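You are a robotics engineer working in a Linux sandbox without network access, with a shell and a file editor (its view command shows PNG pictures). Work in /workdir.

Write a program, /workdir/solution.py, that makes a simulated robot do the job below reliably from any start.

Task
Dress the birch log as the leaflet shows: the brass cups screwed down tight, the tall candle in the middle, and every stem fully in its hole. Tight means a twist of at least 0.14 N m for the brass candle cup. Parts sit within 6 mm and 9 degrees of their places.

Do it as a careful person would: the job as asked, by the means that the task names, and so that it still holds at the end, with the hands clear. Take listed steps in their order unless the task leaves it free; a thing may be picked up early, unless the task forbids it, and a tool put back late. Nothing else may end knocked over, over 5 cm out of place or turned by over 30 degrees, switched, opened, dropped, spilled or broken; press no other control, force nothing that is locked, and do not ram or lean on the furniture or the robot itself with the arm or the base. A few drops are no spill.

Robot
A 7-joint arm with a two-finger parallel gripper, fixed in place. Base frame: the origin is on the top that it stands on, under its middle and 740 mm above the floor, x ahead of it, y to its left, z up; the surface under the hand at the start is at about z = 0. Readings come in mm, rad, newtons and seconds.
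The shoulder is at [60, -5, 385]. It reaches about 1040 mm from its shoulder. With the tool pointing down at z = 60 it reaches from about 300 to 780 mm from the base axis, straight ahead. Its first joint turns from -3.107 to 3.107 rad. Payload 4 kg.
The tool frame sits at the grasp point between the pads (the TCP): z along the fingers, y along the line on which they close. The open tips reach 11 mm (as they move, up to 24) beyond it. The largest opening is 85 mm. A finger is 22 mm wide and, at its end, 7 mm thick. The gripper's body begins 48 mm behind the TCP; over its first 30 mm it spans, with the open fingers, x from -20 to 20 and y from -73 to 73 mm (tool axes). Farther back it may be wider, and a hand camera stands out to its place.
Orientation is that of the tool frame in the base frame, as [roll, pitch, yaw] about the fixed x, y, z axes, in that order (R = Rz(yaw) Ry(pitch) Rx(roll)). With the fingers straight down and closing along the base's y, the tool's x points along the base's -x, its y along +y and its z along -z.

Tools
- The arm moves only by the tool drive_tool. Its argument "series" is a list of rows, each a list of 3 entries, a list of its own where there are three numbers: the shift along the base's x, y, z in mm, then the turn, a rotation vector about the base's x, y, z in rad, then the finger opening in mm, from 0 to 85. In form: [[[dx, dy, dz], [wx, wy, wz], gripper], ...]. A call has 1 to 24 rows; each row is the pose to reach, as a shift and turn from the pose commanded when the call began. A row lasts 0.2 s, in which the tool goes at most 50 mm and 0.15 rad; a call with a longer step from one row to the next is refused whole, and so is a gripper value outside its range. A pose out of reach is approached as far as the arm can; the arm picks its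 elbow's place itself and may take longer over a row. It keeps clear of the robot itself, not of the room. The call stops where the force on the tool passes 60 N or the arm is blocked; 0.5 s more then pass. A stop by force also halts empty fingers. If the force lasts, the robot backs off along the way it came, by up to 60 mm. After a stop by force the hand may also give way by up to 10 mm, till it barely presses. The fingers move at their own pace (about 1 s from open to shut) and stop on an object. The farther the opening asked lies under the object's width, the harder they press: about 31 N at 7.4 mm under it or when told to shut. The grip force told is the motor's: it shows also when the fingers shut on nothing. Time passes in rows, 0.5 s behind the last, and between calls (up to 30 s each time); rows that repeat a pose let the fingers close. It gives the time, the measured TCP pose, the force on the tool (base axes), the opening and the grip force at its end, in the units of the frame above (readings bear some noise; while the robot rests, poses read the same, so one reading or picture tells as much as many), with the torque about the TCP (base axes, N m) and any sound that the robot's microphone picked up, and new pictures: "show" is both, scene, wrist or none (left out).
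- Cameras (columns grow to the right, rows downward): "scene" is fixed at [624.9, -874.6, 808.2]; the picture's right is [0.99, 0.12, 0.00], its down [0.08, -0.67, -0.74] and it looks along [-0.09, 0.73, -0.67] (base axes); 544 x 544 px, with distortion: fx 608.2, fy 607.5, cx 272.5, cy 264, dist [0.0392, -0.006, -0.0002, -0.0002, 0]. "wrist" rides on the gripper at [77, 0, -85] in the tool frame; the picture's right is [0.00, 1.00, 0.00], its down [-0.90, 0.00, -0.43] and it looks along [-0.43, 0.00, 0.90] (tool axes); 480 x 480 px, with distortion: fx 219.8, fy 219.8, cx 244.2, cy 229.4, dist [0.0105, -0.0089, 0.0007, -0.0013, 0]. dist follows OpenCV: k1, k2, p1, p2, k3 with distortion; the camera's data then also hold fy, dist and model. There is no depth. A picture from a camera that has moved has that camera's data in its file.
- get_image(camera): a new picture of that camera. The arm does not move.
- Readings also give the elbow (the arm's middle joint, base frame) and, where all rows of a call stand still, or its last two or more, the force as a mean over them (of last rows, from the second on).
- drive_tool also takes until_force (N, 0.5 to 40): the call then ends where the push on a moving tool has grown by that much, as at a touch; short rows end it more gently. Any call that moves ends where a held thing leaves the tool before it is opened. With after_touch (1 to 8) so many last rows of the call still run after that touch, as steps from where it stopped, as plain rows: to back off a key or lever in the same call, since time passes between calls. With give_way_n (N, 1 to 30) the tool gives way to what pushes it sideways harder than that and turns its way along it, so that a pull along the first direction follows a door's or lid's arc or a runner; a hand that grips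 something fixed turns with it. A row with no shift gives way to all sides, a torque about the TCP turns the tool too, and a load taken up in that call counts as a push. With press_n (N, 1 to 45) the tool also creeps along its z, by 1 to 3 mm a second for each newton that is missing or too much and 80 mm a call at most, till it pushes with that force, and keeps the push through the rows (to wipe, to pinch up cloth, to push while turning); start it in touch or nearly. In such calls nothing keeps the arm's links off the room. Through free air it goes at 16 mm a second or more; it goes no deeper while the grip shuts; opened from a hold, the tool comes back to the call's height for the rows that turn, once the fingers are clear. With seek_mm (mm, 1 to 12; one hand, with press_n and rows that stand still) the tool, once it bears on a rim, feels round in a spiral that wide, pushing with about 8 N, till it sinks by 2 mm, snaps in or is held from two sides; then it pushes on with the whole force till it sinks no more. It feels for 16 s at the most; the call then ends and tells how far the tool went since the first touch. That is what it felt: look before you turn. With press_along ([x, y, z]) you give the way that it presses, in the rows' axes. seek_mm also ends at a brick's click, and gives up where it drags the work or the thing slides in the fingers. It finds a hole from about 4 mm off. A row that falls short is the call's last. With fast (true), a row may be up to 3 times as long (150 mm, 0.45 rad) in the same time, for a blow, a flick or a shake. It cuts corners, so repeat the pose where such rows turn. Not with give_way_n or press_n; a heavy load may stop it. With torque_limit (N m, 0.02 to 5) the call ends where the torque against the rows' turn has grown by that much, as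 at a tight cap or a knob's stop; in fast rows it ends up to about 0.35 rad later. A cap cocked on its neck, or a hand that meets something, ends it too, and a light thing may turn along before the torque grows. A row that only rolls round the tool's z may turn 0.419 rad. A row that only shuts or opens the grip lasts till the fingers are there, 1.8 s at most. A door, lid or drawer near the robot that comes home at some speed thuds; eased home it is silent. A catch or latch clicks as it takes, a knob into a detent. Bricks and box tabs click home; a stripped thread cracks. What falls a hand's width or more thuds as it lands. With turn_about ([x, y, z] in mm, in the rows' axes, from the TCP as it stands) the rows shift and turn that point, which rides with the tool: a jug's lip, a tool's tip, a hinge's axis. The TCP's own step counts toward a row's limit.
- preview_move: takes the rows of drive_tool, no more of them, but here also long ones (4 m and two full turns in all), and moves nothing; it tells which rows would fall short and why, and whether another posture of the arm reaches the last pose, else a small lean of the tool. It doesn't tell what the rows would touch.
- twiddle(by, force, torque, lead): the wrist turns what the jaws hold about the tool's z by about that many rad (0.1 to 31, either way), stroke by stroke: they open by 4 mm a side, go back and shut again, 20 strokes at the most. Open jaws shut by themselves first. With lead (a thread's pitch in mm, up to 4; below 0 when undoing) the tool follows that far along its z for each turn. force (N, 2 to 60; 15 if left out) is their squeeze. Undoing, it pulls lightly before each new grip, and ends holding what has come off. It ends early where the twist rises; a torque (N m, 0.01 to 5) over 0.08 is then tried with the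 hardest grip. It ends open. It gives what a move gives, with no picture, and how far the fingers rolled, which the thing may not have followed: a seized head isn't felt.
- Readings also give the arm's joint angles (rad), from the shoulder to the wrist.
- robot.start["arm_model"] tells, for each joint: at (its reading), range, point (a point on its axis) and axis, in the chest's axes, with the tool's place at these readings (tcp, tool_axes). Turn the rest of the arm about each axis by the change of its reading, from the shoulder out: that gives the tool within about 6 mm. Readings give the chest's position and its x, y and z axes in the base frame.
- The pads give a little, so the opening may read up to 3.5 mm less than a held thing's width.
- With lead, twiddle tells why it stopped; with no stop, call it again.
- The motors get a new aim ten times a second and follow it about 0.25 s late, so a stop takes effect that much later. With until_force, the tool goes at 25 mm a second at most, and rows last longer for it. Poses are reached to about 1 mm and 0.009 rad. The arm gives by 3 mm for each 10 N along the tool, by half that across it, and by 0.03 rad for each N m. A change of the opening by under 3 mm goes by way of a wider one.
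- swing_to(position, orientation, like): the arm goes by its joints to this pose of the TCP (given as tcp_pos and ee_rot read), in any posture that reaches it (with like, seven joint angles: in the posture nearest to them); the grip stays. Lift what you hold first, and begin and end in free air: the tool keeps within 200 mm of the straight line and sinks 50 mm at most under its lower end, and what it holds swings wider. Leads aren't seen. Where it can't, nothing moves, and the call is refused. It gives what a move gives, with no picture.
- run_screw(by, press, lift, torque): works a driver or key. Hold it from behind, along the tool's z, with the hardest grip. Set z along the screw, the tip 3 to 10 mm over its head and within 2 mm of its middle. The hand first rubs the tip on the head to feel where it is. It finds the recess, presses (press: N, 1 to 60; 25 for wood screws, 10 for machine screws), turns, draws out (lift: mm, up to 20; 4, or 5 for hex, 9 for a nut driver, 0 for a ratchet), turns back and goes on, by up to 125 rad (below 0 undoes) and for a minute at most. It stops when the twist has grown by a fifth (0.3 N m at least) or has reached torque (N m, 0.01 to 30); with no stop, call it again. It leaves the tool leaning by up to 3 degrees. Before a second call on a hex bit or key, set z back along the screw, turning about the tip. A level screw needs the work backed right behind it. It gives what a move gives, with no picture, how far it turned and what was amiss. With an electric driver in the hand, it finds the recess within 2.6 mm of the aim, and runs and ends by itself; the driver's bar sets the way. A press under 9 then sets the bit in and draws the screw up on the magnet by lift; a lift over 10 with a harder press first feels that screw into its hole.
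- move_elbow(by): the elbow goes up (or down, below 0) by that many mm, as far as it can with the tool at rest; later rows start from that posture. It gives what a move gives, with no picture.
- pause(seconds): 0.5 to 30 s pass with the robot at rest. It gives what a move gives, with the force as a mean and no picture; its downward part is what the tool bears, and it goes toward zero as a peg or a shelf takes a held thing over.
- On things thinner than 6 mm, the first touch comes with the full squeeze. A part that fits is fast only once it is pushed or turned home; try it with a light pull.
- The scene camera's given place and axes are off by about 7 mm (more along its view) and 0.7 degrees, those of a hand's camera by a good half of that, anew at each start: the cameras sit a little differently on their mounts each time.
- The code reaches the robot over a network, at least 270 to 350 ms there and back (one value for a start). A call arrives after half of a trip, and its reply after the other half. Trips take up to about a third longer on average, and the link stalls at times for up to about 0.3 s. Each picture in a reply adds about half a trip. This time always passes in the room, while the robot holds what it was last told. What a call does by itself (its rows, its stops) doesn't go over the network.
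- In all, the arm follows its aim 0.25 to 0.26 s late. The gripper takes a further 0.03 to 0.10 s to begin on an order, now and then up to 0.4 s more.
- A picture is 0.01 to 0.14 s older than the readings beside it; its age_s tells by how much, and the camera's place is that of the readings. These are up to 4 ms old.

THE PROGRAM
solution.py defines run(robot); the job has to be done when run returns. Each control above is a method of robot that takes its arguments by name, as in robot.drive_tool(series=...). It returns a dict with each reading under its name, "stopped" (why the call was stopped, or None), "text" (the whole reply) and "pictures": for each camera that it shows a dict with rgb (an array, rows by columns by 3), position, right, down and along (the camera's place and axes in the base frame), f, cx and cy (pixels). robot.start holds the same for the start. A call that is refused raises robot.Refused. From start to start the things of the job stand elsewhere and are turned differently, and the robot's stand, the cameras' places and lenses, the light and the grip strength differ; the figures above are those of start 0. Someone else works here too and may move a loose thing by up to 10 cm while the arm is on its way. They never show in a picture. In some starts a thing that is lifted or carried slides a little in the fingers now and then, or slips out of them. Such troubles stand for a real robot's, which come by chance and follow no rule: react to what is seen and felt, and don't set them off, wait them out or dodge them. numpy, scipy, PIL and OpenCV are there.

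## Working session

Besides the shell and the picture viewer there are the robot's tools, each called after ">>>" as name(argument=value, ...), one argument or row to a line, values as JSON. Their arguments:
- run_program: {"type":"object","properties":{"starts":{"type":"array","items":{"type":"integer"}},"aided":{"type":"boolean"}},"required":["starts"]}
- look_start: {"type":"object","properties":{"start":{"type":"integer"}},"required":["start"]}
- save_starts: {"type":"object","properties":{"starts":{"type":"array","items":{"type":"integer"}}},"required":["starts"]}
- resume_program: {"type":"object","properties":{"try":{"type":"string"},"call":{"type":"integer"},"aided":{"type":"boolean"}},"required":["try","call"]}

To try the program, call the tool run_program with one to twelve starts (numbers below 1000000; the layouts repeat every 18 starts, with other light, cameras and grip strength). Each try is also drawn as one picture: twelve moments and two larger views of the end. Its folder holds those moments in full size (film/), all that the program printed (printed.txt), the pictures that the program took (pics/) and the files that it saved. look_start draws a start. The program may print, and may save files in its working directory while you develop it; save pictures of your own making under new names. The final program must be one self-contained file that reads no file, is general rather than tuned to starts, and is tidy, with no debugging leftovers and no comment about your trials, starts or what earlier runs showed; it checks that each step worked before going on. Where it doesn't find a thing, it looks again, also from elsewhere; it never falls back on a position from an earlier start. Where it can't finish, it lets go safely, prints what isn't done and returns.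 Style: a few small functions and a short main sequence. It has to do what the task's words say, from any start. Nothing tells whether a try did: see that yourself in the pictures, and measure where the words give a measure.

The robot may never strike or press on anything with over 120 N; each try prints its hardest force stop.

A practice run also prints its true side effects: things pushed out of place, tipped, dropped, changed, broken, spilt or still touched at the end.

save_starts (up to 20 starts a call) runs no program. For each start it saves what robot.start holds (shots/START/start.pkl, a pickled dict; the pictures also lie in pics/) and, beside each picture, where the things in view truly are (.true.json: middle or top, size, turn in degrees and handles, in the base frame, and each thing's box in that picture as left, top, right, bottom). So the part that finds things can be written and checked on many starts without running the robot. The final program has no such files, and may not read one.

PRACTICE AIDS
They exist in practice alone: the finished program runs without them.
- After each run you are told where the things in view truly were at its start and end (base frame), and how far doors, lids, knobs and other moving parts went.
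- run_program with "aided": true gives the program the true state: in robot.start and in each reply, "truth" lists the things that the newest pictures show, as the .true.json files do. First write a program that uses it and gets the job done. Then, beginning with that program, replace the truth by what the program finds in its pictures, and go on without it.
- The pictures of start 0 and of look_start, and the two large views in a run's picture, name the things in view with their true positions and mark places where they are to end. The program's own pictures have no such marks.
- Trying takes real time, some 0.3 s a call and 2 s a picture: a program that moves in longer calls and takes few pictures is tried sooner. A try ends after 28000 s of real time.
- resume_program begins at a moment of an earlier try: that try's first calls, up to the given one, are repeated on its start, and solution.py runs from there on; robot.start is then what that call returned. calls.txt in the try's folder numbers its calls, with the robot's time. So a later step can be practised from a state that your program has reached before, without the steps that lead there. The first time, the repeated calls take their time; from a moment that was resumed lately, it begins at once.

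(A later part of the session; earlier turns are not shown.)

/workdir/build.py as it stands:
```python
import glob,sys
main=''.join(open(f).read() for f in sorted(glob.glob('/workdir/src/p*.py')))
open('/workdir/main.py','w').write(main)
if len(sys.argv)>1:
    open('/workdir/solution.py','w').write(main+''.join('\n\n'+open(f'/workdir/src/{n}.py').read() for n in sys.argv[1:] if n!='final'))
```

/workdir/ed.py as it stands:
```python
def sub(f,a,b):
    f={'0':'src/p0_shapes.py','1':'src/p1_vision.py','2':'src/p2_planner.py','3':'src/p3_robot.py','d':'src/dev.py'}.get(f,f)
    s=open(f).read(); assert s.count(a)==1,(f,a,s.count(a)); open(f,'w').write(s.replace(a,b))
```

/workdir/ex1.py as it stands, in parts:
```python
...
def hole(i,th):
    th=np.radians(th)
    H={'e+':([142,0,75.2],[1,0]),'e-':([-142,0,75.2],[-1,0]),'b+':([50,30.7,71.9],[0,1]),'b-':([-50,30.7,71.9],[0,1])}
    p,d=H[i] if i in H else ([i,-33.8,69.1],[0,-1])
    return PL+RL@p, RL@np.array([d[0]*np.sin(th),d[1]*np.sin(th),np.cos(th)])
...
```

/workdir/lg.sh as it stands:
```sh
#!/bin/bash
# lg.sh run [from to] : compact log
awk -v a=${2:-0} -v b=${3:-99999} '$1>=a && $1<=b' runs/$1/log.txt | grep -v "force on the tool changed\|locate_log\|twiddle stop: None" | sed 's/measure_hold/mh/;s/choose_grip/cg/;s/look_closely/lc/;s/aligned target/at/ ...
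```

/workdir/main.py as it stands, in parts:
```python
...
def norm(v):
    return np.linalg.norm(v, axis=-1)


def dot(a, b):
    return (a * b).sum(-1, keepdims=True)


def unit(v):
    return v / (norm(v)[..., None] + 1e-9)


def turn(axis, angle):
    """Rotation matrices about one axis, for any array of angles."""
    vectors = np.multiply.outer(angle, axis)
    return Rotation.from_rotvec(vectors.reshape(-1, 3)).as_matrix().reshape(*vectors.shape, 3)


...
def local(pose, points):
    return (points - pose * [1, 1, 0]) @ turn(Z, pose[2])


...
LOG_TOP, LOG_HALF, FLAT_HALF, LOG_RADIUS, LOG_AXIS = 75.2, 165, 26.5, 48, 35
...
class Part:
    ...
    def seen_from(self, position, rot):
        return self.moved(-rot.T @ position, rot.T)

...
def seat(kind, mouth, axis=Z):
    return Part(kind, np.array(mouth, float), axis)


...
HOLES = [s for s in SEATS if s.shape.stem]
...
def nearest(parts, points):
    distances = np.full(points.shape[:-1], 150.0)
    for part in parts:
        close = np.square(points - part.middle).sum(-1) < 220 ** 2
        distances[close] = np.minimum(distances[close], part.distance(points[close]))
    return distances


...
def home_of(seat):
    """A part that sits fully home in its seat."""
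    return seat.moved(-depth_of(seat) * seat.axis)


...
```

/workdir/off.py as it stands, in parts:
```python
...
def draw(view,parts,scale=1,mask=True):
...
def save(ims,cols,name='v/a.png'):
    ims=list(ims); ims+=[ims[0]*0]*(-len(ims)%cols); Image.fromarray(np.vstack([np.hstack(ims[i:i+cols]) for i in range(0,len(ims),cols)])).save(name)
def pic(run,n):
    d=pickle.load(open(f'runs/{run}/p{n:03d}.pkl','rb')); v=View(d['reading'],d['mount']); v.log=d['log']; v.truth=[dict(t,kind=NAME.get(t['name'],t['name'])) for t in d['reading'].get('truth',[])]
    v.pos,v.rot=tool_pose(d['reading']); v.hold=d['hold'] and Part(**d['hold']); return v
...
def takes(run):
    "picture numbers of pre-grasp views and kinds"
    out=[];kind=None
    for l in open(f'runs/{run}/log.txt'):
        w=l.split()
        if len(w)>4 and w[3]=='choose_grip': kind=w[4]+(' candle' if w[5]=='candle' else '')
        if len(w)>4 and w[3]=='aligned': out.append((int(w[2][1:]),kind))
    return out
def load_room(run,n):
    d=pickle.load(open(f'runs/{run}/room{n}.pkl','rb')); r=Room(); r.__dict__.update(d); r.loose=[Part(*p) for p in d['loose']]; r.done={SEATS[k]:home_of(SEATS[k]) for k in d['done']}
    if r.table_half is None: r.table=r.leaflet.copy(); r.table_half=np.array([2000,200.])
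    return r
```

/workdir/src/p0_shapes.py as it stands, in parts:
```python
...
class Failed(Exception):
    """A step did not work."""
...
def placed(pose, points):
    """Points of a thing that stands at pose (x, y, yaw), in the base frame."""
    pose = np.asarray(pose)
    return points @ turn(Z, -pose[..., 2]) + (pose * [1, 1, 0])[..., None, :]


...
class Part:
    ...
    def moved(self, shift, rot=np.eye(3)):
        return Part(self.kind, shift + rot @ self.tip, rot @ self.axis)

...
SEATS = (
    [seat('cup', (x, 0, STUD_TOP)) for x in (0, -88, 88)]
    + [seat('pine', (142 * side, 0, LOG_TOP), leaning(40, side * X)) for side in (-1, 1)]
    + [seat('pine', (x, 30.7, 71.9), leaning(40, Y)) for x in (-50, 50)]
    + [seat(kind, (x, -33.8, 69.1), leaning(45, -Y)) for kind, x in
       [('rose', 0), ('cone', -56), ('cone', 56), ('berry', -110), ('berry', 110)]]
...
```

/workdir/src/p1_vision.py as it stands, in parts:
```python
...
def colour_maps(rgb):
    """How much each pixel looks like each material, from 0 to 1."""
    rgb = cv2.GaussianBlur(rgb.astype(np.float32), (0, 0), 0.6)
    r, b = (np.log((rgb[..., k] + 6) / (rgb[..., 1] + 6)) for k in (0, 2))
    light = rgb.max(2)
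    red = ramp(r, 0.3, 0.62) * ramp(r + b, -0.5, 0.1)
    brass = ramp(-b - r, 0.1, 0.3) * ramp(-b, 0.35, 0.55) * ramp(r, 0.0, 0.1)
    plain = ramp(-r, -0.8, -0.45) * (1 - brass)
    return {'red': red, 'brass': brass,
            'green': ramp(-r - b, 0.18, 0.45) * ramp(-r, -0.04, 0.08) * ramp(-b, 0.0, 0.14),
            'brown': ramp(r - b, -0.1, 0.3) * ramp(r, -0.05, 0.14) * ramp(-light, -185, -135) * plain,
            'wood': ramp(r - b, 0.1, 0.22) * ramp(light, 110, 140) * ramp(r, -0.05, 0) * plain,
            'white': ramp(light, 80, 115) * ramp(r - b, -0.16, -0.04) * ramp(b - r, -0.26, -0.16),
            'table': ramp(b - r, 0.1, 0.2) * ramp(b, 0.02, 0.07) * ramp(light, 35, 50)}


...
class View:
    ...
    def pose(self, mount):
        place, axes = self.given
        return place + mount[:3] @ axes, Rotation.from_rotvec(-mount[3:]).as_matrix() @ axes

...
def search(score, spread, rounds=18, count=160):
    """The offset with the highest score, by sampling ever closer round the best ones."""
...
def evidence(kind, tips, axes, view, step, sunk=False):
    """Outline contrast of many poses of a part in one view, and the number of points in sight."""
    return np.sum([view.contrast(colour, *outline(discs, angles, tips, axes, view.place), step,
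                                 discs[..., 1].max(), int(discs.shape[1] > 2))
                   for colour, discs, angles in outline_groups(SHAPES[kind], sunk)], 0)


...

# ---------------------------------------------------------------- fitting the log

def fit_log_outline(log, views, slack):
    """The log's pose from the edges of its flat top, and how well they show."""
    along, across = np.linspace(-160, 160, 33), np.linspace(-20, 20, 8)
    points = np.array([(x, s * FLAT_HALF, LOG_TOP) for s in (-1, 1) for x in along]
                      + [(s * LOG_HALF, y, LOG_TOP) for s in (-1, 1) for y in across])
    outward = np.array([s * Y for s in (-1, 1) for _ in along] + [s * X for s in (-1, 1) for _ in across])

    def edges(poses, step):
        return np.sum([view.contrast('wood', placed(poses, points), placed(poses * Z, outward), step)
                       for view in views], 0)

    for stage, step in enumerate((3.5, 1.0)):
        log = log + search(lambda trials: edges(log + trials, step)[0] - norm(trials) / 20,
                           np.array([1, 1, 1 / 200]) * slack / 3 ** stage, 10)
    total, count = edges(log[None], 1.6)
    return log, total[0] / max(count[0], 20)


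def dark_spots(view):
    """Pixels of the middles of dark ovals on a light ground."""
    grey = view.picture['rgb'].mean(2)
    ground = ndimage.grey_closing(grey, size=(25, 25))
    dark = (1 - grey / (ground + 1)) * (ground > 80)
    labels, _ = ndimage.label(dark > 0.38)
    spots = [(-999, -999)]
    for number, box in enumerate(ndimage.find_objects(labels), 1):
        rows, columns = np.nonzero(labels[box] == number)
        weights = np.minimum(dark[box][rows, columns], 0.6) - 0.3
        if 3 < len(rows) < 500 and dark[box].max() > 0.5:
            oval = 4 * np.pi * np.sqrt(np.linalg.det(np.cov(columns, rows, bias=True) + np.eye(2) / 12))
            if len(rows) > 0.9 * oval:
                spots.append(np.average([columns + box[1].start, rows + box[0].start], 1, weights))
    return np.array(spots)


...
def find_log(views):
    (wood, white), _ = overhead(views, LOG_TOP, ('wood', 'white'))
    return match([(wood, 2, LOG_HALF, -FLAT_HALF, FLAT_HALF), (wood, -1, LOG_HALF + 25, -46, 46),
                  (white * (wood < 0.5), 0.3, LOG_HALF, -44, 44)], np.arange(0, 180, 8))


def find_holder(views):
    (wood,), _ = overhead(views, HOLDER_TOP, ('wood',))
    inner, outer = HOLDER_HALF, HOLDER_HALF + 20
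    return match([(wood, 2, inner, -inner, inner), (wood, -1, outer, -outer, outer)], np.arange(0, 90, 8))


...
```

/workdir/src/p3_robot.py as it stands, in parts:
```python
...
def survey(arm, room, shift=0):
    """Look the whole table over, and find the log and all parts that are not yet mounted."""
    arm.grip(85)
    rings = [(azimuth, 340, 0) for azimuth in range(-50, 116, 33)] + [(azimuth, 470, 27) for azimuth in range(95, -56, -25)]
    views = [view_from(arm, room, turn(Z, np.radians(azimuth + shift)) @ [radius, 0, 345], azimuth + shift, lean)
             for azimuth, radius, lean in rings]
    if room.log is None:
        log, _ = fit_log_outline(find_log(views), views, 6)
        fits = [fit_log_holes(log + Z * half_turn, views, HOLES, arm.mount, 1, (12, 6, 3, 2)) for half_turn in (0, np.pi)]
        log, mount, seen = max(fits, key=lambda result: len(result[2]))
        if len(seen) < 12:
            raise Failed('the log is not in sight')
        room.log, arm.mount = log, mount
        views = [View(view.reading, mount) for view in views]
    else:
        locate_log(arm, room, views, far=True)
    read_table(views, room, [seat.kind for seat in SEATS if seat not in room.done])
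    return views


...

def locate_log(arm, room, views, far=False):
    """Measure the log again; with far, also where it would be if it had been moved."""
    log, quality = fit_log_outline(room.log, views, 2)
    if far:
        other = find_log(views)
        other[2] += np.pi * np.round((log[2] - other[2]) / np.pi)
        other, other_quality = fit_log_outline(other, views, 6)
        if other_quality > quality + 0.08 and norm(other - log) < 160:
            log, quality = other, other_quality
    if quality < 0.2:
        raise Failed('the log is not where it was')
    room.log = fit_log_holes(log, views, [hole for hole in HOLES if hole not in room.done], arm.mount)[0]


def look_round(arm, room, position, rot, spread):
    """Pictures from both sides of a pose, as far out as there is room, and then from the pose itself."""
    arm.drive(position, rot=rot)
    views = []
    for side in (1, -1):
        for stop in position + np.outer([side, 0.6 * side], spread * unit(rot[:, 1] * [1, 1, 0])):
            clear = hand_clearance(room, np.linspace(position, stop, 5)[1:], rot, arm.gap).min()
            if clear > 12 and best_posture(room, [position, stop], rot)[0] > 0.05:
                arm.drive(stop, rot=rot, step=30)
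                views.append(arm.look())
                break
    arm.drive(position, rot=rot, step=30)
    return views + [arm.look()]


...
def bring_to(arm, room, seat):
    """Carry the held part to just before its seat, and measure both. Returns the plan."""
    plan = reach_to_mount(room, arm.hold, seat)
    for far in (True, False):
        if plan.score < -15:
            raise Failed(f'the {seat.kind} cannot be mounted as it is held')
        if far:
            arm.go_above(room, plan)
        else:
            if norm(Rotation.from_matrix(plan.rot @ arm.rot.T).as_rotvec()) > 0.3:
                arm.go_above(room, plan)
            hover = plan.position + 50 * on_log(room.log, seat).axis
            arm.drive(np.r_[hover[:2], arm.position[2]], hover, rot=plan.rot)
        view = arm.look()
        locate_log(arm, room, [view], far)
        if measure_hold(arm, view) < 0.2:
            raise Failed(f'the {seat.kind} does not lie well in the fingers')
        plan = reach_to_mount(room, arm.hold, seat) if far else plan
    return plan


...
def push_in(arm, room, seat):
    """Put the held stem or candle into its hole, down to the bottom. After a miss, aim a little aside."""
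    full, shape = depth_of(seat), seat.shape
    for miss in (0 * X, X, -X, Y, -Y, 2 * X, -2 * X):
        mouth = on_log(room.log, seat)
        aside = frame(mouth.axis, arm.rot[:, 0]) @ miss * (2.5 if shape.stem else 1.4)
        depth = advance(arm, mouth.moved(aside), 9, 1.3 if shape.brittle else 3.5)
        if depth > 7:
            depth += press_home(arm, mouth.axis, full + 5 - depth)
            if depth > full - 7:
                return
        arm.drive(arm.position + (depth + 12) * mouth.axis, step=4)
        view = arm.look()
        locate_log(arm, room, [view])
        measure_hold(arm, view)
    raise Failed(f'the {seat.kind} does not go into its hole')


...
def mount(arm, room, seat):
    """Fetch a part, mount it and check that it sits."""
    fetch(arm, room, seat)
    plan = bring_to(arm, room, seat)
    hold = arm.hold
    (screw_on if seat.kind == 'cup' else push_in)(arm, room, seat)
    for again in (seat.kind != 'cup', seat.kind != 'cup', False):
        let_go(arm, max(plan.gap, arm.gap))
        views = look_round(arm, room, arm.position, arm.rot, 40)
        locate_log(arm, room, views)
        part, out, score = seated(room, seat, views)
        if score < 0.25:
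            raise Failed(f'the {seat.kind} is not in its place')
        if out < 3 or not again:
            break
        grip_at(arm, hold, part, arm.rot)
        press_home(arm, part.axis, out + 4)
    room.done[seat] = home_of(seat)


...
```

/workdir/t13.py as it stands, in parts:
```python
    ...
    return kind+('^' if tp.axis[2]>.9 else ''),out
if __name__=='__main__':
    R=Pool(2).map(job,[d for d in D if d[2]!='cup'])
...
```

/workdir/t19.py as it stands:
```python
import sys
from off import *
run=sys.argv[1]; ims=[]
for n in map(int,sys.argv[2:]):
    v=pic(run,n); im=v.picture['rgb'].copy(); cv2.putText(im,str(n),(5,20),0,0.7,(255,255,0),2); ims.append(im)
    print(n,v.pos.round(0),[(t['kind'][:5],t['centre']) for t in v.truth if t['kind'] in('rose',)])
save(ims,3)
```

```bash
cd /workdir && for r in runs/01[3-8]_start*; do [ -f $r/log.txt ] && awk -v r=$r '/choose_grip/{k=$5} k=="cup" && /advance depth/{printf "\n%s adv %s:", r,$6} k=="cup" && /twiddle stop/{for(i=1;i<=NF;i++) if($i=="z") printf " %s", $(i+1); if($0~/torque asked/) printf "T"} k=="cup" && /seated/{printf " %s %s",$(NF-3),$(NF-1)}' $r/log.txt; done | sed 's/runs\///'; echo; awk '$1>=128 && $1<=390' runs/018_start10/log.txt | cut -c1-150
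```

```text
018_start10 adv 9.1: 115.8 115.7 116.1 116.1 117.8 119.4
018_start10 adv -1.5: 123.0
018_start10 adv 6.0: 117.9 115.6 115.4T [-0.9,-0.8,0.0] 0
018_start14 adv 2.6: 123.1 122.1 121.1T [-0.5,0.7,0.0] 0
018_start14 adv 2.0: 123.3 122.0 120.8T [0.1,0.5,0.0] 0
018_start14 adv 6.1: 117.1 115.7 115.6T [-0.7,0.5,0.0] 0
018_start5 adv 5.2: 118.2 117.2 117.1T [-0.6,-0.8,0.0] 0
018_start5 adv 5.7: 118.7 117.3 116.8T [-0.3,-0.3,0.0] 0
018_start5 adv 2.0: 121.7 121.2 120.8T [-0.5,-0.9,0.0] 0
018_start7 adv 5.4: 117.7 116.1 115.9T [-0.2,0.3,0.0] 0
018_start7 adv 5.7: 117.9 116.5 116.0T [-0.3,0.6,0.0] 0
018_start7 adv 5.6: 117.2 115.9 115.8T [-0.2,0.7,0.0] 0
 128 c62 p23 locate_log [0.4,0.3] -0.3
 128 c62 p23 measure_hold 0.93 mid[0.0,0.3,15.0] ang-0 skew0 e[0.2,-0.0,0.4] tilt0+0 yaw+0
 132 c64 p24 locate_log [14.0,-13.6] -0.3
 132 c64 p24 measure_hold 0.89 mid[-0.2,-0.0,15.0] ang-0 skew0 e[0.6,0.0,0.2] tilt0+0 yaw+0
 132 c64 p24 bring_to score 7.0 gap 41 lean 0 yz 0.00
 136 c67 p24     drive_tool stop: stopped in row 19: the force on the tool changed by as much as was ask F [0.5, 0.9, 0.7] z 115.9 gap 28.7 []
 140 c67 p24 advance depth 9.1
 140 c68 p24     twiddle stop: None F [-0.1, 0.0, -0.7] z 115.8 gap 44.2 [('fingers rolled', 7.994)]
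 176 c70 p24     twiddle stop: None F [-0.3, 0.3, -0.4] z 115.7 gap 44.2 [('fingers rolled', 7.994)]
 212 c72 p24     twiddle stop: None F [-0.4, 0.9, -0.5] z 116.1 gap 44.2 [('fingers rolled', 7.994)]
 255 c73 p24     twiddle stop: None F [-0.2, -0.3, 0.0] z 116.1 gap 44.2 [('fingers rolled', 7.994)]
 292 c75 p24     twiddle stop: None F [-0.2, 0.0, -0.1] z 117.8 gap 44.2 [('fingers rolled', 7.994)]
 337 c77 p24     twiddle stop: None F [-0.3, 1.4, 0.4] z 119.4 gap 44.2 [('fingers rolled', 7.994)]
 386 c80 p24 !!! FAILED the cup does not get tight
```

```bash
cd /workdir && python3 t19.py 018_start10 16 23 24 44 45 72 >/dev/null; python3 - <<'E'
from off import *
for n in (16,24,30,37,45,50,58,72,83):
    v=pic('018_start10',n); print(n,[(t['kind'][:3],t['centre'],t['tilt'],t['yaw']) for t in v.truth if t['kind'] in('cup','log')], v.log.round(2))
E
```

```text
16 [('log', [442.0, -11.0, 43.0], 0, -45.0), ('cup', [317.0, -165.0, 17.0], 0, 35.0), ('cup', [197.0, 349.0, 17.0], 0, -118.0), ('cup', [317.0, 270.0, 17.0], 0, -34.0)] [442.69  -9.98   5.49]
24 [('log', [442.0, -11.0, 43.0], 0, -45.0), ('cup', [317.0, -165.0, 17.0], 0, 35.0), ('cup', [441.0, -11.0, 144.0], 0, -149.0), ('cup', [317.0, 270.0, 17.0], 0, -34.0)] [442.42 -10.69   5.49]
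30 [('log', [442.0, -11.0, 43.0], 0, -45.0), ('cup', [317.0, -165.0, 17.0], 0, 35.0), ('cup', [458.0, -27.0, 93.0], 0, -24.0), ('cup', [317.0, 270.0, 17.0], 0, -34.0)] [456.04 -24.59   5.49]
37 [('log', [442.0, -11.0, 43.0], 0, -45.0), ('cup', [317.0, -165.0, 17.0], 0, 35.0), ('cup', [458.0, -27.0, 93.0], 0, -24.0), ('cup', [317.0, 270.0, 17.0], 0, -34.0)] [456.04 -24.59   5.49]
45 [('log', [442.0, -11.0, 43.0], 0, -45.0), ('cup', [317.0, -165.0, 17.0], 0, 35.0), ('cup', [458.0, -27.0, 93.0], 0, -24.0), ('cup', [503.0, -80.0, 140.0], 0, -126.0)] [504.82 -73.02   5.49]
50 [('log', [442.0, -11.0, 43.0], 0, -45.0), ('cup', [317.0, -165.0, 17.0], 0, 35.0), ('cup', [458.0, -27.0, 93.0], 0, -24.0), ('cup', [530.0, -971.0, -723.0], 0, -148.0)] [504.78 -68.82   5.49]
58 [('log', [442.0, -11.0, 43.0], 0, -45.0), ('cup', [317.0, -165.0, 17.0], 0, 35.0), ('cup', [458.0, -27.0, 93.0], 0, -24.0), ('cup', [530.0, -971.0, -723.0], 0, -148.0)] [504.78 -68.82   5.49]
72 [('log', [442.0, -11.0, 43.0], 0, -45.0), ('cup', [444.0, -13.0, 144.0], 0, -69.0), ('cup', [458.0, -27.0, 93.0], 0, -24.0), ('cup', [530.0, -971.0, -723.0], 0, -148.0)] [442.49 -10.6    5.49]
83 [('log', [441.0, -11.0, 43.0], 0, -45.0), ('cup', [379.0, 51.0, 93.0], 0, -12.0), ('cup', [457.0, -27.0, 93.0], 0, -24.0), ('cup', [530.0, -971.0, -723.0], 0, -148.0)] [442.09 -10.9    5.49]
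```

```bash
cd /workdir && for s in 5 7 10 14; do echo "== $s"; grep "locate_log" runs/018_start$s/log.txt | awk '{gsub(/[\[\]]/,"",$5); split($5,a,","); if (a[1]^2+a[2]^2>6) printf "%s:%s ", $3,$5}'; echo; done; ./lg.sh 018_start7 1650 1700 | head -14;  ./lg.sh 018_start7 2050 2140
```

```text
== 5
p73:2.4,2.5 p147:-3.2,3.5 p148:-3.8,4.3 p149:-3.2,4.3 p152:3.9,-4.2 p153:7.1,-7.0 p154:5.1,-5.7 
== 7
p172:-18.4,0.2 p173:-15.1,1.9 p174:-15.6,0.4 p175:-9.2,1.2 p176:-13.4,1.0 p178:-3.9,-1.5 p200:-6.4,-0.5 p201:-5.9,-2.1 p202:-5.4,-1.7 p203:-7.7,-1.2 p204:-8.6,-1.6 p205:-10.5,-0.7 p206:-6.6,1.5 p207:-5.2,2.5 p227:-4.6,0.2 p228:-4.9,0.6 p234:-3.8,-1.8 p264:11.1,-1.6 p265:7.6,-1.1 p266:7.3,-1.4 p267:7.2,-1.2 p268:6.7,-1.4 p269:7.6,-1.1 p270:7.9,-1.5 p271:6.4,-1.2 p291:1.7,-1.8 p292:9.4,-0.5 p293:10.0,-0.4 p294:9.6,0.2 p295:10.1,-0.9 p296:8.6,-0.7 p297:10.3,-0.4 p298:10.2,-0.1 p299:8.8,-0.7 p321:2.7,-1.3 p322:3.7,-0.5 p323:6.7,-2.1 p324:7.9,-3.5 p325:6.0,-0.8 p326:6.3,1.0 p335:-3.5,0.8 p336:-2.7,0.8 p337:-2.4,1.0 p339:-2.2,1.2 p342:-9.3,1.3 
== 10
p24:14.0,-13.6 p44:62.8,-62.0 p45:62.8,-57.8 p138:3.3,1.0 p217:2.1,-2.4 p218:14.0,-13.0 p219:13.5,-13.5 p220:21.3,-20.0 
== 14
p133:3.1,-3.4 p134:2.2,-3.7 p135:6.8,-7.2 p136:3.7,-5.4 p137:4.6,-5.3 p138:7.6,-8.4 p139:9.5,-10.0 
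1652 p167 lc 0.66 e[-0.3,0.7,-1.4] tilt77-4 yaw-2
1652 p167 cg berry [815.7,91.0,19.4] 4.8 [0.0,0.0,16.0] ang40 sk-0 gap61.0 lean32 
1664 p170 at e[-0.2,0.4,-1.4] tilt77-4 yaw-2
1675 p170 clasp True asked 31.5 gap 35.8 F 13.9
1679 p170 take [0.2,0.0,16.2] ang40 sk-0
1683 p171 mh 0.49 [-0.2,0.8,16.1] ang40 sk-1 e[-0.9,0.7,0.0] tilt43+1 yaw+84
1687 p172 mh 0.76 [0.1,1.2,16.2] ang40 sk-1 e[-0.2,0.7,0.2] tilt44+1 yaw+82
1687 p172 bring_to score 3.1 gap 49 lean 62 yz -0.71
1692 p172 advance depth -1.7
1693 p173 mh 0.78 [0.4,0.7,16.0] ang41 sk-1 e[0.2,1.0,-0.3] tilt44+1 yaw+80
1699 p173 advance depth 0.1
2053 p223 lc 0.93 e[0.2,-1.1,0.4] tilt77-2 yaw-3
2053 p223 cg berry [-62.0,442.0,19.3] 4.2 [0.0,0.0,16.0] ang40 sk-0 gap61.0 lean35 
2063 p225 at e[0.3,-1.3,1.0] tilt77+0 yaw-4
2072 p225 clasp True asked 31.5 gap 35.5 F 12.8
2076 p225 take [0.0,0.0,16.6] ang40 sk0
2085 p226 mh 0.61 [1.1,0.3,16.9] ang40 sk1 e[1.2,0.4,-0.5] tilt45+0 yaw+56
2090 p227 mh 0.89 [0.4,0.7,16.6] ang40 sk1 e[0.8,1.3,-1.0] tilt45-0 yaw+83
2090 p227 bring_to score 3.3 gap 49 lean 62 yz -0.68
2097 p227 advance depth 0.3
2099 p228 mh 0.69 [0.5,0.5,16.7] ang39 sk0 e[0.5,0.0,-0.8] tilt45+0 yaw+84
2105 p228 advance depth 9.4
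2110 p228 press_home 13.7 of 23.6
2119 p231 seated berry seat10 fit out 3.6 like 0.81 TRUE up/side/out [-4.7,-0.9,5.1] tilt 48 ======
2119 p231 at e[-1.2,0.6,-1.7] tilt48-3 yaw+88
2129 p231 clasp True asked 31.5 gap 35.8 F 11.2
2130 p231 press_home -0.0 of 7.6
2139 p234 seated berry seat10 fit out 0.1 like 0.78 TRUE up/side/out [-1.1,-4.2,1.5] tilt 48 ======
2139 p234 cg berry [700.4,429.5,19.3] 0.6 [0.0,0.0,16.0] ang70 sk-0 gap61.0 lean19 
```

```bash
cd /workdir && cat > t20.py <<'E'
import sys
from off import *
ims=[]
for a in sys.argv[1:]:
    run,n=a.split(':'); v=pic('018_start'+run if len(run)<3 else run,int(n))
    T=[t for t in v.truth if t['kind']=='log'][0]; log=np.r_[T['centre'][:2],v.log[2]]
    P=[placed(log,np.array([h.tip for h in SEATS]))]
    im=draw(v,P+([v.hold.moved(v.pos,v.rot)] if v.hold else []),1,False); cv2.putText(im,a,(5,20),0,0.7,(255,255,0),2); ims.append(im)
save(ims,3)
E
python3 t20.py 10:23 10:24 7:263 7:264 7:171 7:172
```

```text
(no output)
```

View /workdir/v/a.png

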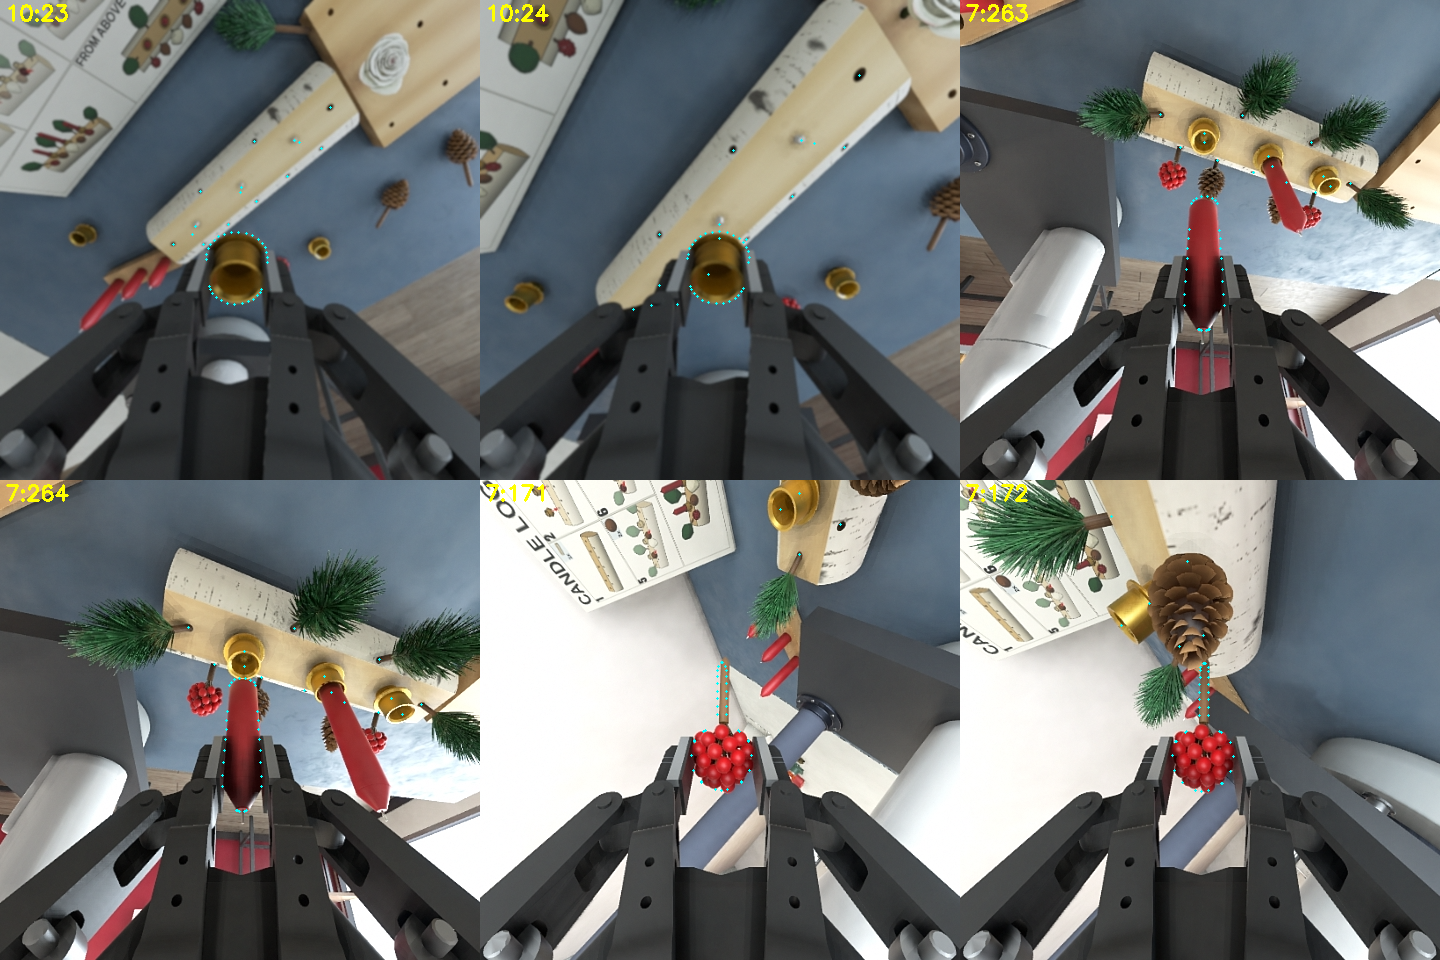

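```bash
cd /workdir
cp -r src /tmp/src_018 && python3 - <<'E'
from ed import sub
sub('1','''    rgb = cv2.GaussianBlur(rgb.astype(np.float32), (0, 0), 0.6)
''','''    grey = rgb.mean(2, dtype=np.float32)
    ground = cv2.morphologyEx(grey, cv2.MORPH_CLOSE, np.ones((25, 25)))
    rgb = cv2.GaussianBlur(rgb.astype(np.float32), (0, 0), 0.6)
''')
sub('1',"""    return {'red': red, 'brass': brass,
""","""    return {'red': red, 'brass': brass, 'dark': (1 - grey / (ground + 1)) * (ground > 80),
""")
sub('1','''    grey = view.picture['rgb'].mean(2)
    ground = ndimage.grey_closing(grey, size=(25, 25))
    dark = (1 - grey / (ground + 1)) * (ground > 80)
''','''    dark = view.maps['dark']
''')
s=open('src/p1_vision.py').read()
a=s.index('def fit_log_outline'); b=s.index('def dark_spots')
s=s[:a]+'''def log_marks(log, room, view, held):
    """The top's long edges and the rims of the empty holes, as far as no part hides them.

    Each group is a colour, a weight, points and outward directions in the log's frame, and a half width.
    """
    edges = np.array([(x, side * FLAT_HALF, LOG_TOP) for side in (-1, 1) for x in np.linspace(-160, 160, 25)])
    mouths = np.array([hole.tip for hole in HOLES if hole not in room.done]).reshape(-1, 3)
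    normals = unit((mouths - LOG_AXIS * Z) * (1 - X))
    mouths, normals = np.repeat(mouths, 8, 0), np.repeat(normals, 8, 0)
    angles = np.arange(len(mouths))[:, None] * np.pi / 4
    spokes = np.cos(angles) * X + np.sin(angles) * np.cross(normals, X)
    eye, parts = local(log, view.place), list(room.done.values()) + [on_log_frame(log, part) for part in held]
    for colour, weight, points, outward, facing, half in (('wood', W_EDGE, edges, np.sign(edges * Y), Z, FLAT_HALF),
                                                          ('dark', W_HOLE, mouths + 3.7 * spokes, spokes, normals, 3.7)):
        rays = points + np.linspace(0.02, 0.9, 30)[:, None, None] * (eye - points)
        shown = (nearest(parts, rays).min(0) > 2) & (dot(unit(eye - points), facing)[:, 0] > 0.25)
        if shown.any():
            yield colour, weight, points[shown], outward[shown], half


def on_log_frame(log, part):
    return part.seen_from(log * [1, 1, 0], turn(Z, log[2]))

W_EDGE, W_HOLE = 0.4, 2.5
def fit_log(log, room, views, slack, held=()):
    """The log's pose near this one, from its edges, holes and cups; their contrast, and the most it could be."""
    marks = [(view, *group) for view in views for group in log_marks(log, room, view, held)]
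    cups = [part.tip[None] for part in room.done.values() if part.kind == 'cup']
    spread = turn(Z, log[2]) * slack

    def contrast(offsets, step):
        poses = log + offsets @ spread.T
        return sum([weight * np.array(view.contrast(colour, placed(poses, points), placed(poses * Z, outward), step, half))
                    for view, colour, weight, points, outward, half in marks]
                   + [evidence('cup', placed(poses, tip)[:, 0], np.tile(Z, (len(poses), 1)), view, step)
                      for view in views for tip in cups], np.zeros((2, len(poses))))

    best = np.zeros(3)
    for stage, step in enumerate((2.5, 0.9)):
        best = best + search(lambda trials: contrast(best + trials, step)[0] - np.square(best + trials).sum(1),
                             np.full(3, 1.5 / 3 ** stage), 8)
    return log + spread @ best, *contrast(best[None], 1.2)[:, 0]


'''+s[a:]
open('src/p1_vision.py','w').write(s)
E
python3 build.py; cat > t21.py <<'E'
import sys,re
from off import *
import main
def events(run):
    done=[];out=[];last=0
    lines=open(f'runs/{run}/log.txt').read().split('\n')
    for i,l in enumerate(lines):
        w=l.split()
        if len(w)>4 and w[3]=='locate_log':
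            n=int(w[2][1:]); nx=lines[i+1].split()
            k=3 if nx[3]=='seated' else 0 if nx[3]=='survey' else 1
            if k: out.append((list(range(max(n-k+1,last+1),n+1)),list(done)))
            last=n
        if len(w)>4 and w[3]=='seated':
            k=int(re.search(r'seat(\d+)',l).group(1))
            if k not in done: done.append(k)
    return out
def true_log(v,yaw):
    T=[t for t in v.truth if t['kind']=='log']
    return np.r_[T[0]['centre'][:2],yaw] if T else None
if __name__=='__main__':
  for run in sys.argv[1:]:
    room=load_room(run,1); log=pic(run,17).log; E=[];t=time.process_time()
    for ns,done in events(run):
        vs=[pic(run,n) for n in ns]; room.done={SEATS[k]:home_of(SEATS[k]) for k in done}
        held=[vs[0].hold.moved(vs[0].pos,vs[0].rot)] if vs[0].hold else []
        log,tot,cnt=fit_log(log,room,vs,(1.5,1.5,.006),held); T=true_log(vs[-1],log[2])
        if T is not None: E.append((ns[-1],*(turn(Z,-log[2])@(log-T))[:2],np.degrees(log[2]),tot/max(cnt,1),cnt))
    E=np.array(E); print(run,len(E),'mean',E[:,1:3].mean(0).round(2),'sd',E[:,1:3].std(0).round(2),'yaw sd %.2f'%E[:,3].std(),'q pct',np.percentile(E[:,4],[0,10,50]).round(2),'cpu %.2f'%((time.process_time()-t)/len(E)))
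    print('  big',[(int(e[0]),e[1].round(1),e[2].round(1),e[4].round(2),int(e[5])) for e in E if norm(e[1:3])>1.8][:14].__repr__().replace('np.float64','').replace('(','').replace(')',''))
E
export OMP_NUM_THREADS=1; python3 t21.py 018_start5 018_start7 & python3 t21.py 018_start10 018_start14; wait
```

```text
018_start10 30 mean [0.39 0.63] sd [0.47 0.55] yaw sd 0.82 q pct [0.21 0.48 0.7 ] cpu 0.22
  big [138, 0.1, 2.1, 0.88, 4]
018_start14 33 mean [ 0.8  -0.19] sd [0.26 0.56] yaw sd 0.07 q pct [0.55 0.68 0.77] cpu 0.40
  big [132, 1.2, -1.6, 0.55, 56]
018_start5 42 mean [-0.51  0.68] sd [0.26 0.58] yaw sd 0.18 q pct [0.51 0.69 0.78] cpu 0.38
  big [53, -1.0, 1.7, 0.7, 192, 73, -1.2, 1.5, 0.93, 2]
018_start7 91 mean [-0.74 -0.78] sd [0.67 0.85] yaw sd 0.16 q pct [0.34 0.44 0.72] cpu 0.35
  big [172, -1.4, -2.0, 0.38, 32, 173, -2.4, -2.8, 0.35, 31, 174, -2.5, -3.2, 0.36, 32, 175, -3.1, -4.2, 0.37, 31, 176, -2.2, -3.9, 0.34, 32, 178, -1.7, -1.4, 0.45, 32, 200, -1.8, -1.6, 0.41, 32, 203, -0.9, -1.9, 0.43, 32, 205, -0.5, -2.0, 0.43, 31, 227, -1.1, -1.7, 0.44, 37, 231, -0.3, -2.0, 0.6, 234, 234, -0.0, -1.9, 0.64, 232, 266, -1.9, 0.3, 0.61, 100, 267, -1.8, 0.2, 0.63, 100]
```

```bash
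cd /workdir && python3 - <<'E'
from ed import sub
s=open('src/p1_vision.py').read()
a=s.index('def fit_log_outline'); b=s.index('def dark_spots')
s=s[:a]+s[b:]
s=s.replace('''def on_log_frame(log, part):
    return part.seen_from(log * [1, 1, 0], turn(Z, log[2]))

W_EDGE, W_HOLE = 0.4, 2.5
''','').replace('W_EDGE','0.4').replace('W_HOLE','2.5')
s=s.replace('''    eye, parts = local(log, view.place), list(room.done.values()) + [on_log_frame(log, part) for part in held]
''','''    eye = local(log, view.place)
    parts = [*room.done.values(), *(part.seen_from(log * [1, 1, 0], turn(Z, log[2])) for part in held)]
''')
s=s.replace('''def find_holder(views):''','''def search_log(room, views, held=(), like=None):
    """As fit_log, but wherever the log lies. With like, it is known to be turned about as that pose."""
    rough = find_log(views)
    half_turns = (0, 1) if like is None else [np.round((like[2] - rough[2]) / np.pi)]
    fits = [fit_log(rough + np.pi * half_turn * Z, room, views, (9, 4, 0.025), held) for half_turn in half_turns]
    return fit_log(max(fits, key=lambda result: result[1])[0], room, views, LOG_PLAY, held)


def find_holder(views):''')
s=s.replace('''# ---------------------------------------------------------------- fitting the log
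''','''# ---------------------------------------------------------------- fitting the log

LOG_PLAY = (1.5, 1.5, 0.006)

''')
open('src/p1_vision.py','w').write(s)
s=open('src/p3_robot.py').read()
a=s.index('def locate_log'); b=s.index('def look_round')
s=s[:a]+'''def locate_log(arm, room, views):
    """Measure the log again if the pictures show enough of it, and search for it if it has gone."""
    held = [arm.hold.moved(arm.position, arm.rot)] if arm.hold else []
    log, contrast, most = fit_log(room.log, room, views, LOG_PLAY, held)
    if most < 60:
        return
    if contrast < 0.45 * most:
        log, contrast, most = max((log, contrast, most), search_log(room, views, held, log), key=lambda result: result[1])
    if contrast < 0.2 * most:
        raise Failed('the log is not where it was')
    if contrast > 0.45 * most:
        room.log = log


'''+s[b:]
s=s.replace("locate_log(arm, room, views, far=True)","locate_log(arm, room, views)").replace("locate_log(arm, room, [view], far)","locate_log(arm, room, [view])")
open('src/p3_robot.py','w').write(s)
E
python3 build.py; cat > t22.py <<'E'
import sys
from t21 import *
class A: pass
for run in sys.argv[1:]:
    room=load_room(run,1); log=pic(run,17).log; res=[]
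    for ns,done in events(run)[::2][:22]:
        vs=[pic(run,n) for n in ns]; room.done={SEATS[k]:home_of(SEATS[k]) for k in done}
        a=A(); a.hold,a.position,a.rot=vs[0].hold,vs[0].pos,vs[0].rot; T=true_log(vs[-1],log[2])
        if T is None: continue
        off=turn(Z,log[2])@[[12,0,0],[-50,0,0],[30,40,.2],[4,3,0]][len(res)%4]; room.log=T+off
        try: locate_log(a,room,vs); e=norm((room.log-T)[:2]); r='ok' if e<2.2 else 'kept' if norm(room.log-T-off)<.01 else 'BAD%.0f'%e
        except Failed: r='fail'
        res.append('%d:%d:%s'%(ns[-1],len(res)%4,r))
    print(run,' '.join(res))
E
export OMP_NUM_THREADS=1; python3 t22.py 018_start5 018_start7 & python3 t22.py 018_start10 018_start14; wait
```

```text
018_start10 23:0:kept 44:1:kept 71:2:kept 79:3:ok 83:0:ok 117:1:fail 127:2:kept 131:3:ok 139:0:kept 143:1:kept 176:2:kept 186:3:ok 190:0:BAD3 217:1:kept 219:2:fail
018_start14 29:0:ok 33:1:ok 47:2:fail 62:3:ok 66:0:ok 73:1:fail 83:2:fail 87:3:ok 93:0:kept 109:1:fail 113:2:fail 121:3:ok 131:0:fail 133:1:fail 135:2:fail 137:3:ok 139:0:fail
018_start5 23:0:ok 27:1:ok 35:2:fail 42:3:ok 46:0:ok 54:1:fail 62:2:fail 66:3:ok 74:0:kept 90:1:fail 94:2:fail 102:3:ok 104:0:ok 106:1:kept 108:2:ok 129:3:ok 133:0:ok 147:1:fail 149:2:fail 151:3:ok 153:0:kept
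018_start7 23:0:ok 27:1:ok 34:2:ok 44:3:ok 48:0:ok 56:1:fail 66:2:fail 70:3:ok 77:0:fail 87:1:kept 91:2:ok 137:3:ok 141:0:ok 161:1:ok 171:2:kept 173:3:kept 175:0:kept 177:1:fail 179:2:kept 200:3:kept 202:0:kept 204:1:fail
```

```bash
cd /workdir && ./lg.sh 018_start7 1120 1640 | grep -v "lc \|elbow" | cut -c1-110; echo; for s in 14 5 10; do ./lg.sh 018_start$s | awk '/cg cone/{f=1} f' | grep "mh\|bring\|adv\|clasp" | head -6| cut -c1-110; echo; done
```

```text
1135 p132 cg cone [661.9,78.1,19.8] 4.4 [0.0,0.0,11.9] ang50 sk-0 gap61.6 lean55 
1146 p135 at e[-1.0,-1.2,1.5] tilt107-1 yaw-5
1198 p135 clasp True asked 36.6 gap 37.7 F 2.5
1206 p135 take [0.3,0.0,11.6] ang50 sk0
1210 p136 mh 0.78 [1.0,1.1,11.4] ang51 sk2 e[0.9,0.9,-2.5] tilt46+0 yaw+46
1214 p137 mh 0.93 [0.8,0.5,11.4] ang50 sk1 e[1.2,0.2,-1.7] tilt45-0 yaw+47
1214 p137 bring_to score 5.4 gap 50 lean 30 yz -0.45
1218 p137 advance depth -0.4
1220 p138 mh 0.94 [1.2,0.4,11.7] ang50 sk1 e[1.5,0.9,-2.5] tilt46-1 yaw+47
1228 p138 advance depth 9.0
1236 p138 press_home 23.2 of 24.0
1246 p141 seated cone seat8 fit out -0.1 like 0.79 TRUE up/side/out [-0.6,-0.4,0.5] tilt 48 ======
1246 p141 cg cone [847.1,419.7,20.3] -5.2 [0.0,0.0,16.9] ang150 sk-50 gap85 lean38 MOVE
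1271 p144 cg cone [850.0,420.9,18.0] -5.2 [0.0,0.0,16.9] ang165 sk-50 gap85 lean39 MOVE
1292 p147 at e[-1.0,-0.0,-0.3] tilt108-0 yaw-6
1337 p147 clasp True asked 37.6 gap 38.3 F 2.7
1345 p147 take [-1.1,0.0,17.2] ang165 sk-50
1367 p147 set_down [-125.0,484.4,19.7]
1367 p147 cg cone [-125.0,484.4,19.7] -0.6 [0.0,0.0,15.9] ang70 sk-0 gap61.6 lean39 
1386 p150 cg cone [-119.4,490.5,20.0] -2.0 [0.0,0.0,11.9] ang105 sk-0 gap61.6 lean2 MOVE
1400 p153 at e[-0.4,-1.3,0.5] tilt108-1 yaw-4
1475 p153 clasp True asked 36.9 gap 37.8 F 2.5
1482 p153 take [0.4,-0.0,12.8] ang105 sk-0
1502 p153 set_down [500.5,-16.1,18.6]
1502 p153 cg cone [500.5,-16.1,18.6] 2.6 [0.0,0.0,15.9] ang50 sk-0 gap61.6 lean58 
1513 p156 cg cone [499.6,-18.3,19.5] 3.7 [0.0,0.0,11.9] ang40 sk-0 gap61.6 lean63 
1525 p159 at e[0.1,-1.5,1.1] tilt107-2 yaw-3
1599 p159 clasp True asked 36.9 gap 37.5 F 2.0
1607 p159 take [0.1,0.0,12.4] ang40 sk0
1610 p160 mh 0.79 [1.0,0.9,12.5] ang40 sk-0 e[1.4,0.7,-1.7] tilt47-2 yaw+26
1614 p161 mh 0.93 [0.8,0.5,12.6] ang40 sk-1 e[1.7,0.5,-1.5] tilt47-2 yaw+26
1614 p161 bring_to score 6.1 gap 50 lean 14 yz -0.24
1621 p161 advance depth 9.1
1626 p161 press_home 23.1 of 23.9
1636 p164 seated cone seat9 fit out 0.9 like 0.76 TRUE up/side/out [-0.5,-0.0,0.3] tilt 48 ======
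1636 p164 cg berry [814.2,91.2,19.3] 4.7 [0.0,0.0,16.0] ang40 sk-0 gap61.0 lean33 

1374 p130 clasp True asked 37.0 gap 37.5 F 2.8
1387 p131 mh 0.91 [2.0,0.1,16.6] ang40 sk-1 e[1.6,0.3,-0.9] tilt45-1 yaw+109
1391 p132 mh 0.84 [2.5,0.8,16.7] ang29 sk-0 e[0.0,0.7,0.7] tilt46+1 yaw+125
1391 p132 bring_to score 1.9 gap 50 lean 57 yz -0.72
1396 p132 advance depth 2.7
1398 p133 mh 0.84 [1.0,0.3,17.1] ang22 sk-0 e[-2.0,0.3,2.4] tilt46-1 yaw+119

1381 p139 clasp True asked 36.8 gap 37.7 F 1.6
1523 p145 clasp True asked 36.9 gap 37.4 F 2.1
1536 p146 mh 0.77 [0.9,1.1,15.6] ang40 sk1 e[1.1,0.9,-0.1] tilt45+1 yaw+111
1540 p147 mh 0.90 [2.7,-0.2,14.0] ang28 sk-1 e[0.9,-0.2,0.2] tilt44+1 yaw+129
1540 p147 bring_to score 0.6 gap 50 lean 57 yz -0.70
1547 p147 advance depth 1.6

1819 p209 clasp True asked 39.1 gap 39.7 F 1.8
1955 p215 clasp True asked 37.0 gap 37.5 F 2.3
1968 p216 mh 0.93 [1.5,-0.5,16.4] ang40 sk-1 e[1.3,-0.2,-0.4] tilt45-1 yaw-145
1971 p217 mh 0.77 [3.2,0.2,12.7] ang14 sk0 e[-2.2,-0.2,-1.2] tilt46+6 yaw-112
1971 p217 bring_to score 1.9 gap 50 lean 57 yz -0.72
1979 p217 advance depth 2.8
```

```bash
cd /workdir && python3 t20.py 14:131 14:132 14:133 10:216 10:217 7:161; python3 - <<'E'
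from off import *
for r,n in (('14',131),('14',132),('10',216),('10',217)):
    v=pic('018_start'+r,n); h=v.hold.moved(v.pos,v.rot); print(n,'tcp',local(v.log,v.pos).round(0),'tip',local(v.log,h.tip).round(0),'mid',local(v.log,h.middle).round(0),'z',(turn(Z,-v.log[2])@v.rot[:,2]).round(2),v.reading['gripper_force'],[(t['kind'][:3],local(v.log,np.array(t['centre'])).round(0).tolist()) for t in v.truth if t['kind'] in('cone','rose')])
E
```

```text
131 tcp [ -48. -103.  290.] tip [-57. -53. 240.] mid [-57. -94. 281.] z [-0.64  0.54 -0.54] 2.6 [('con', [-58.0, -84.0, 271.0]), ('ros', [-1.0, -45.0, 79.0])]
132 tcp [ -46. -100.  136.] tip [-55. -49.  86.] mid [-55. -90. 127.] z [-0.65  0.54 -0.54] 3.1 [('con', [-57.0, -81.0, 118.0]), ('ros', [-1.0, -46.0, 79.0])]
216 tcp [ -50. -103.  288.] tip [-60. -53. 238.] mid [-60. -94. 280.] z [-0.64  0.54 -0.54] 2.3 [('con', [-61.0, -84.0, 270.0]), ('con', [274.0, -219.0, 22.0]), ('ros', [-0.0, -46.0, 79.0])]
217 tcp [-42. -96. 133.] tip [-52. -45.  83.] mid [-52. -86. 124.] z [-0.65  0.54 -0.54] 1.9 [('con', [-53.0, -78.0, 115.0]), ('con', [274.0, -219.0, 22.0]), ('ros', [-0.0, -46.0, 79.0])]
```

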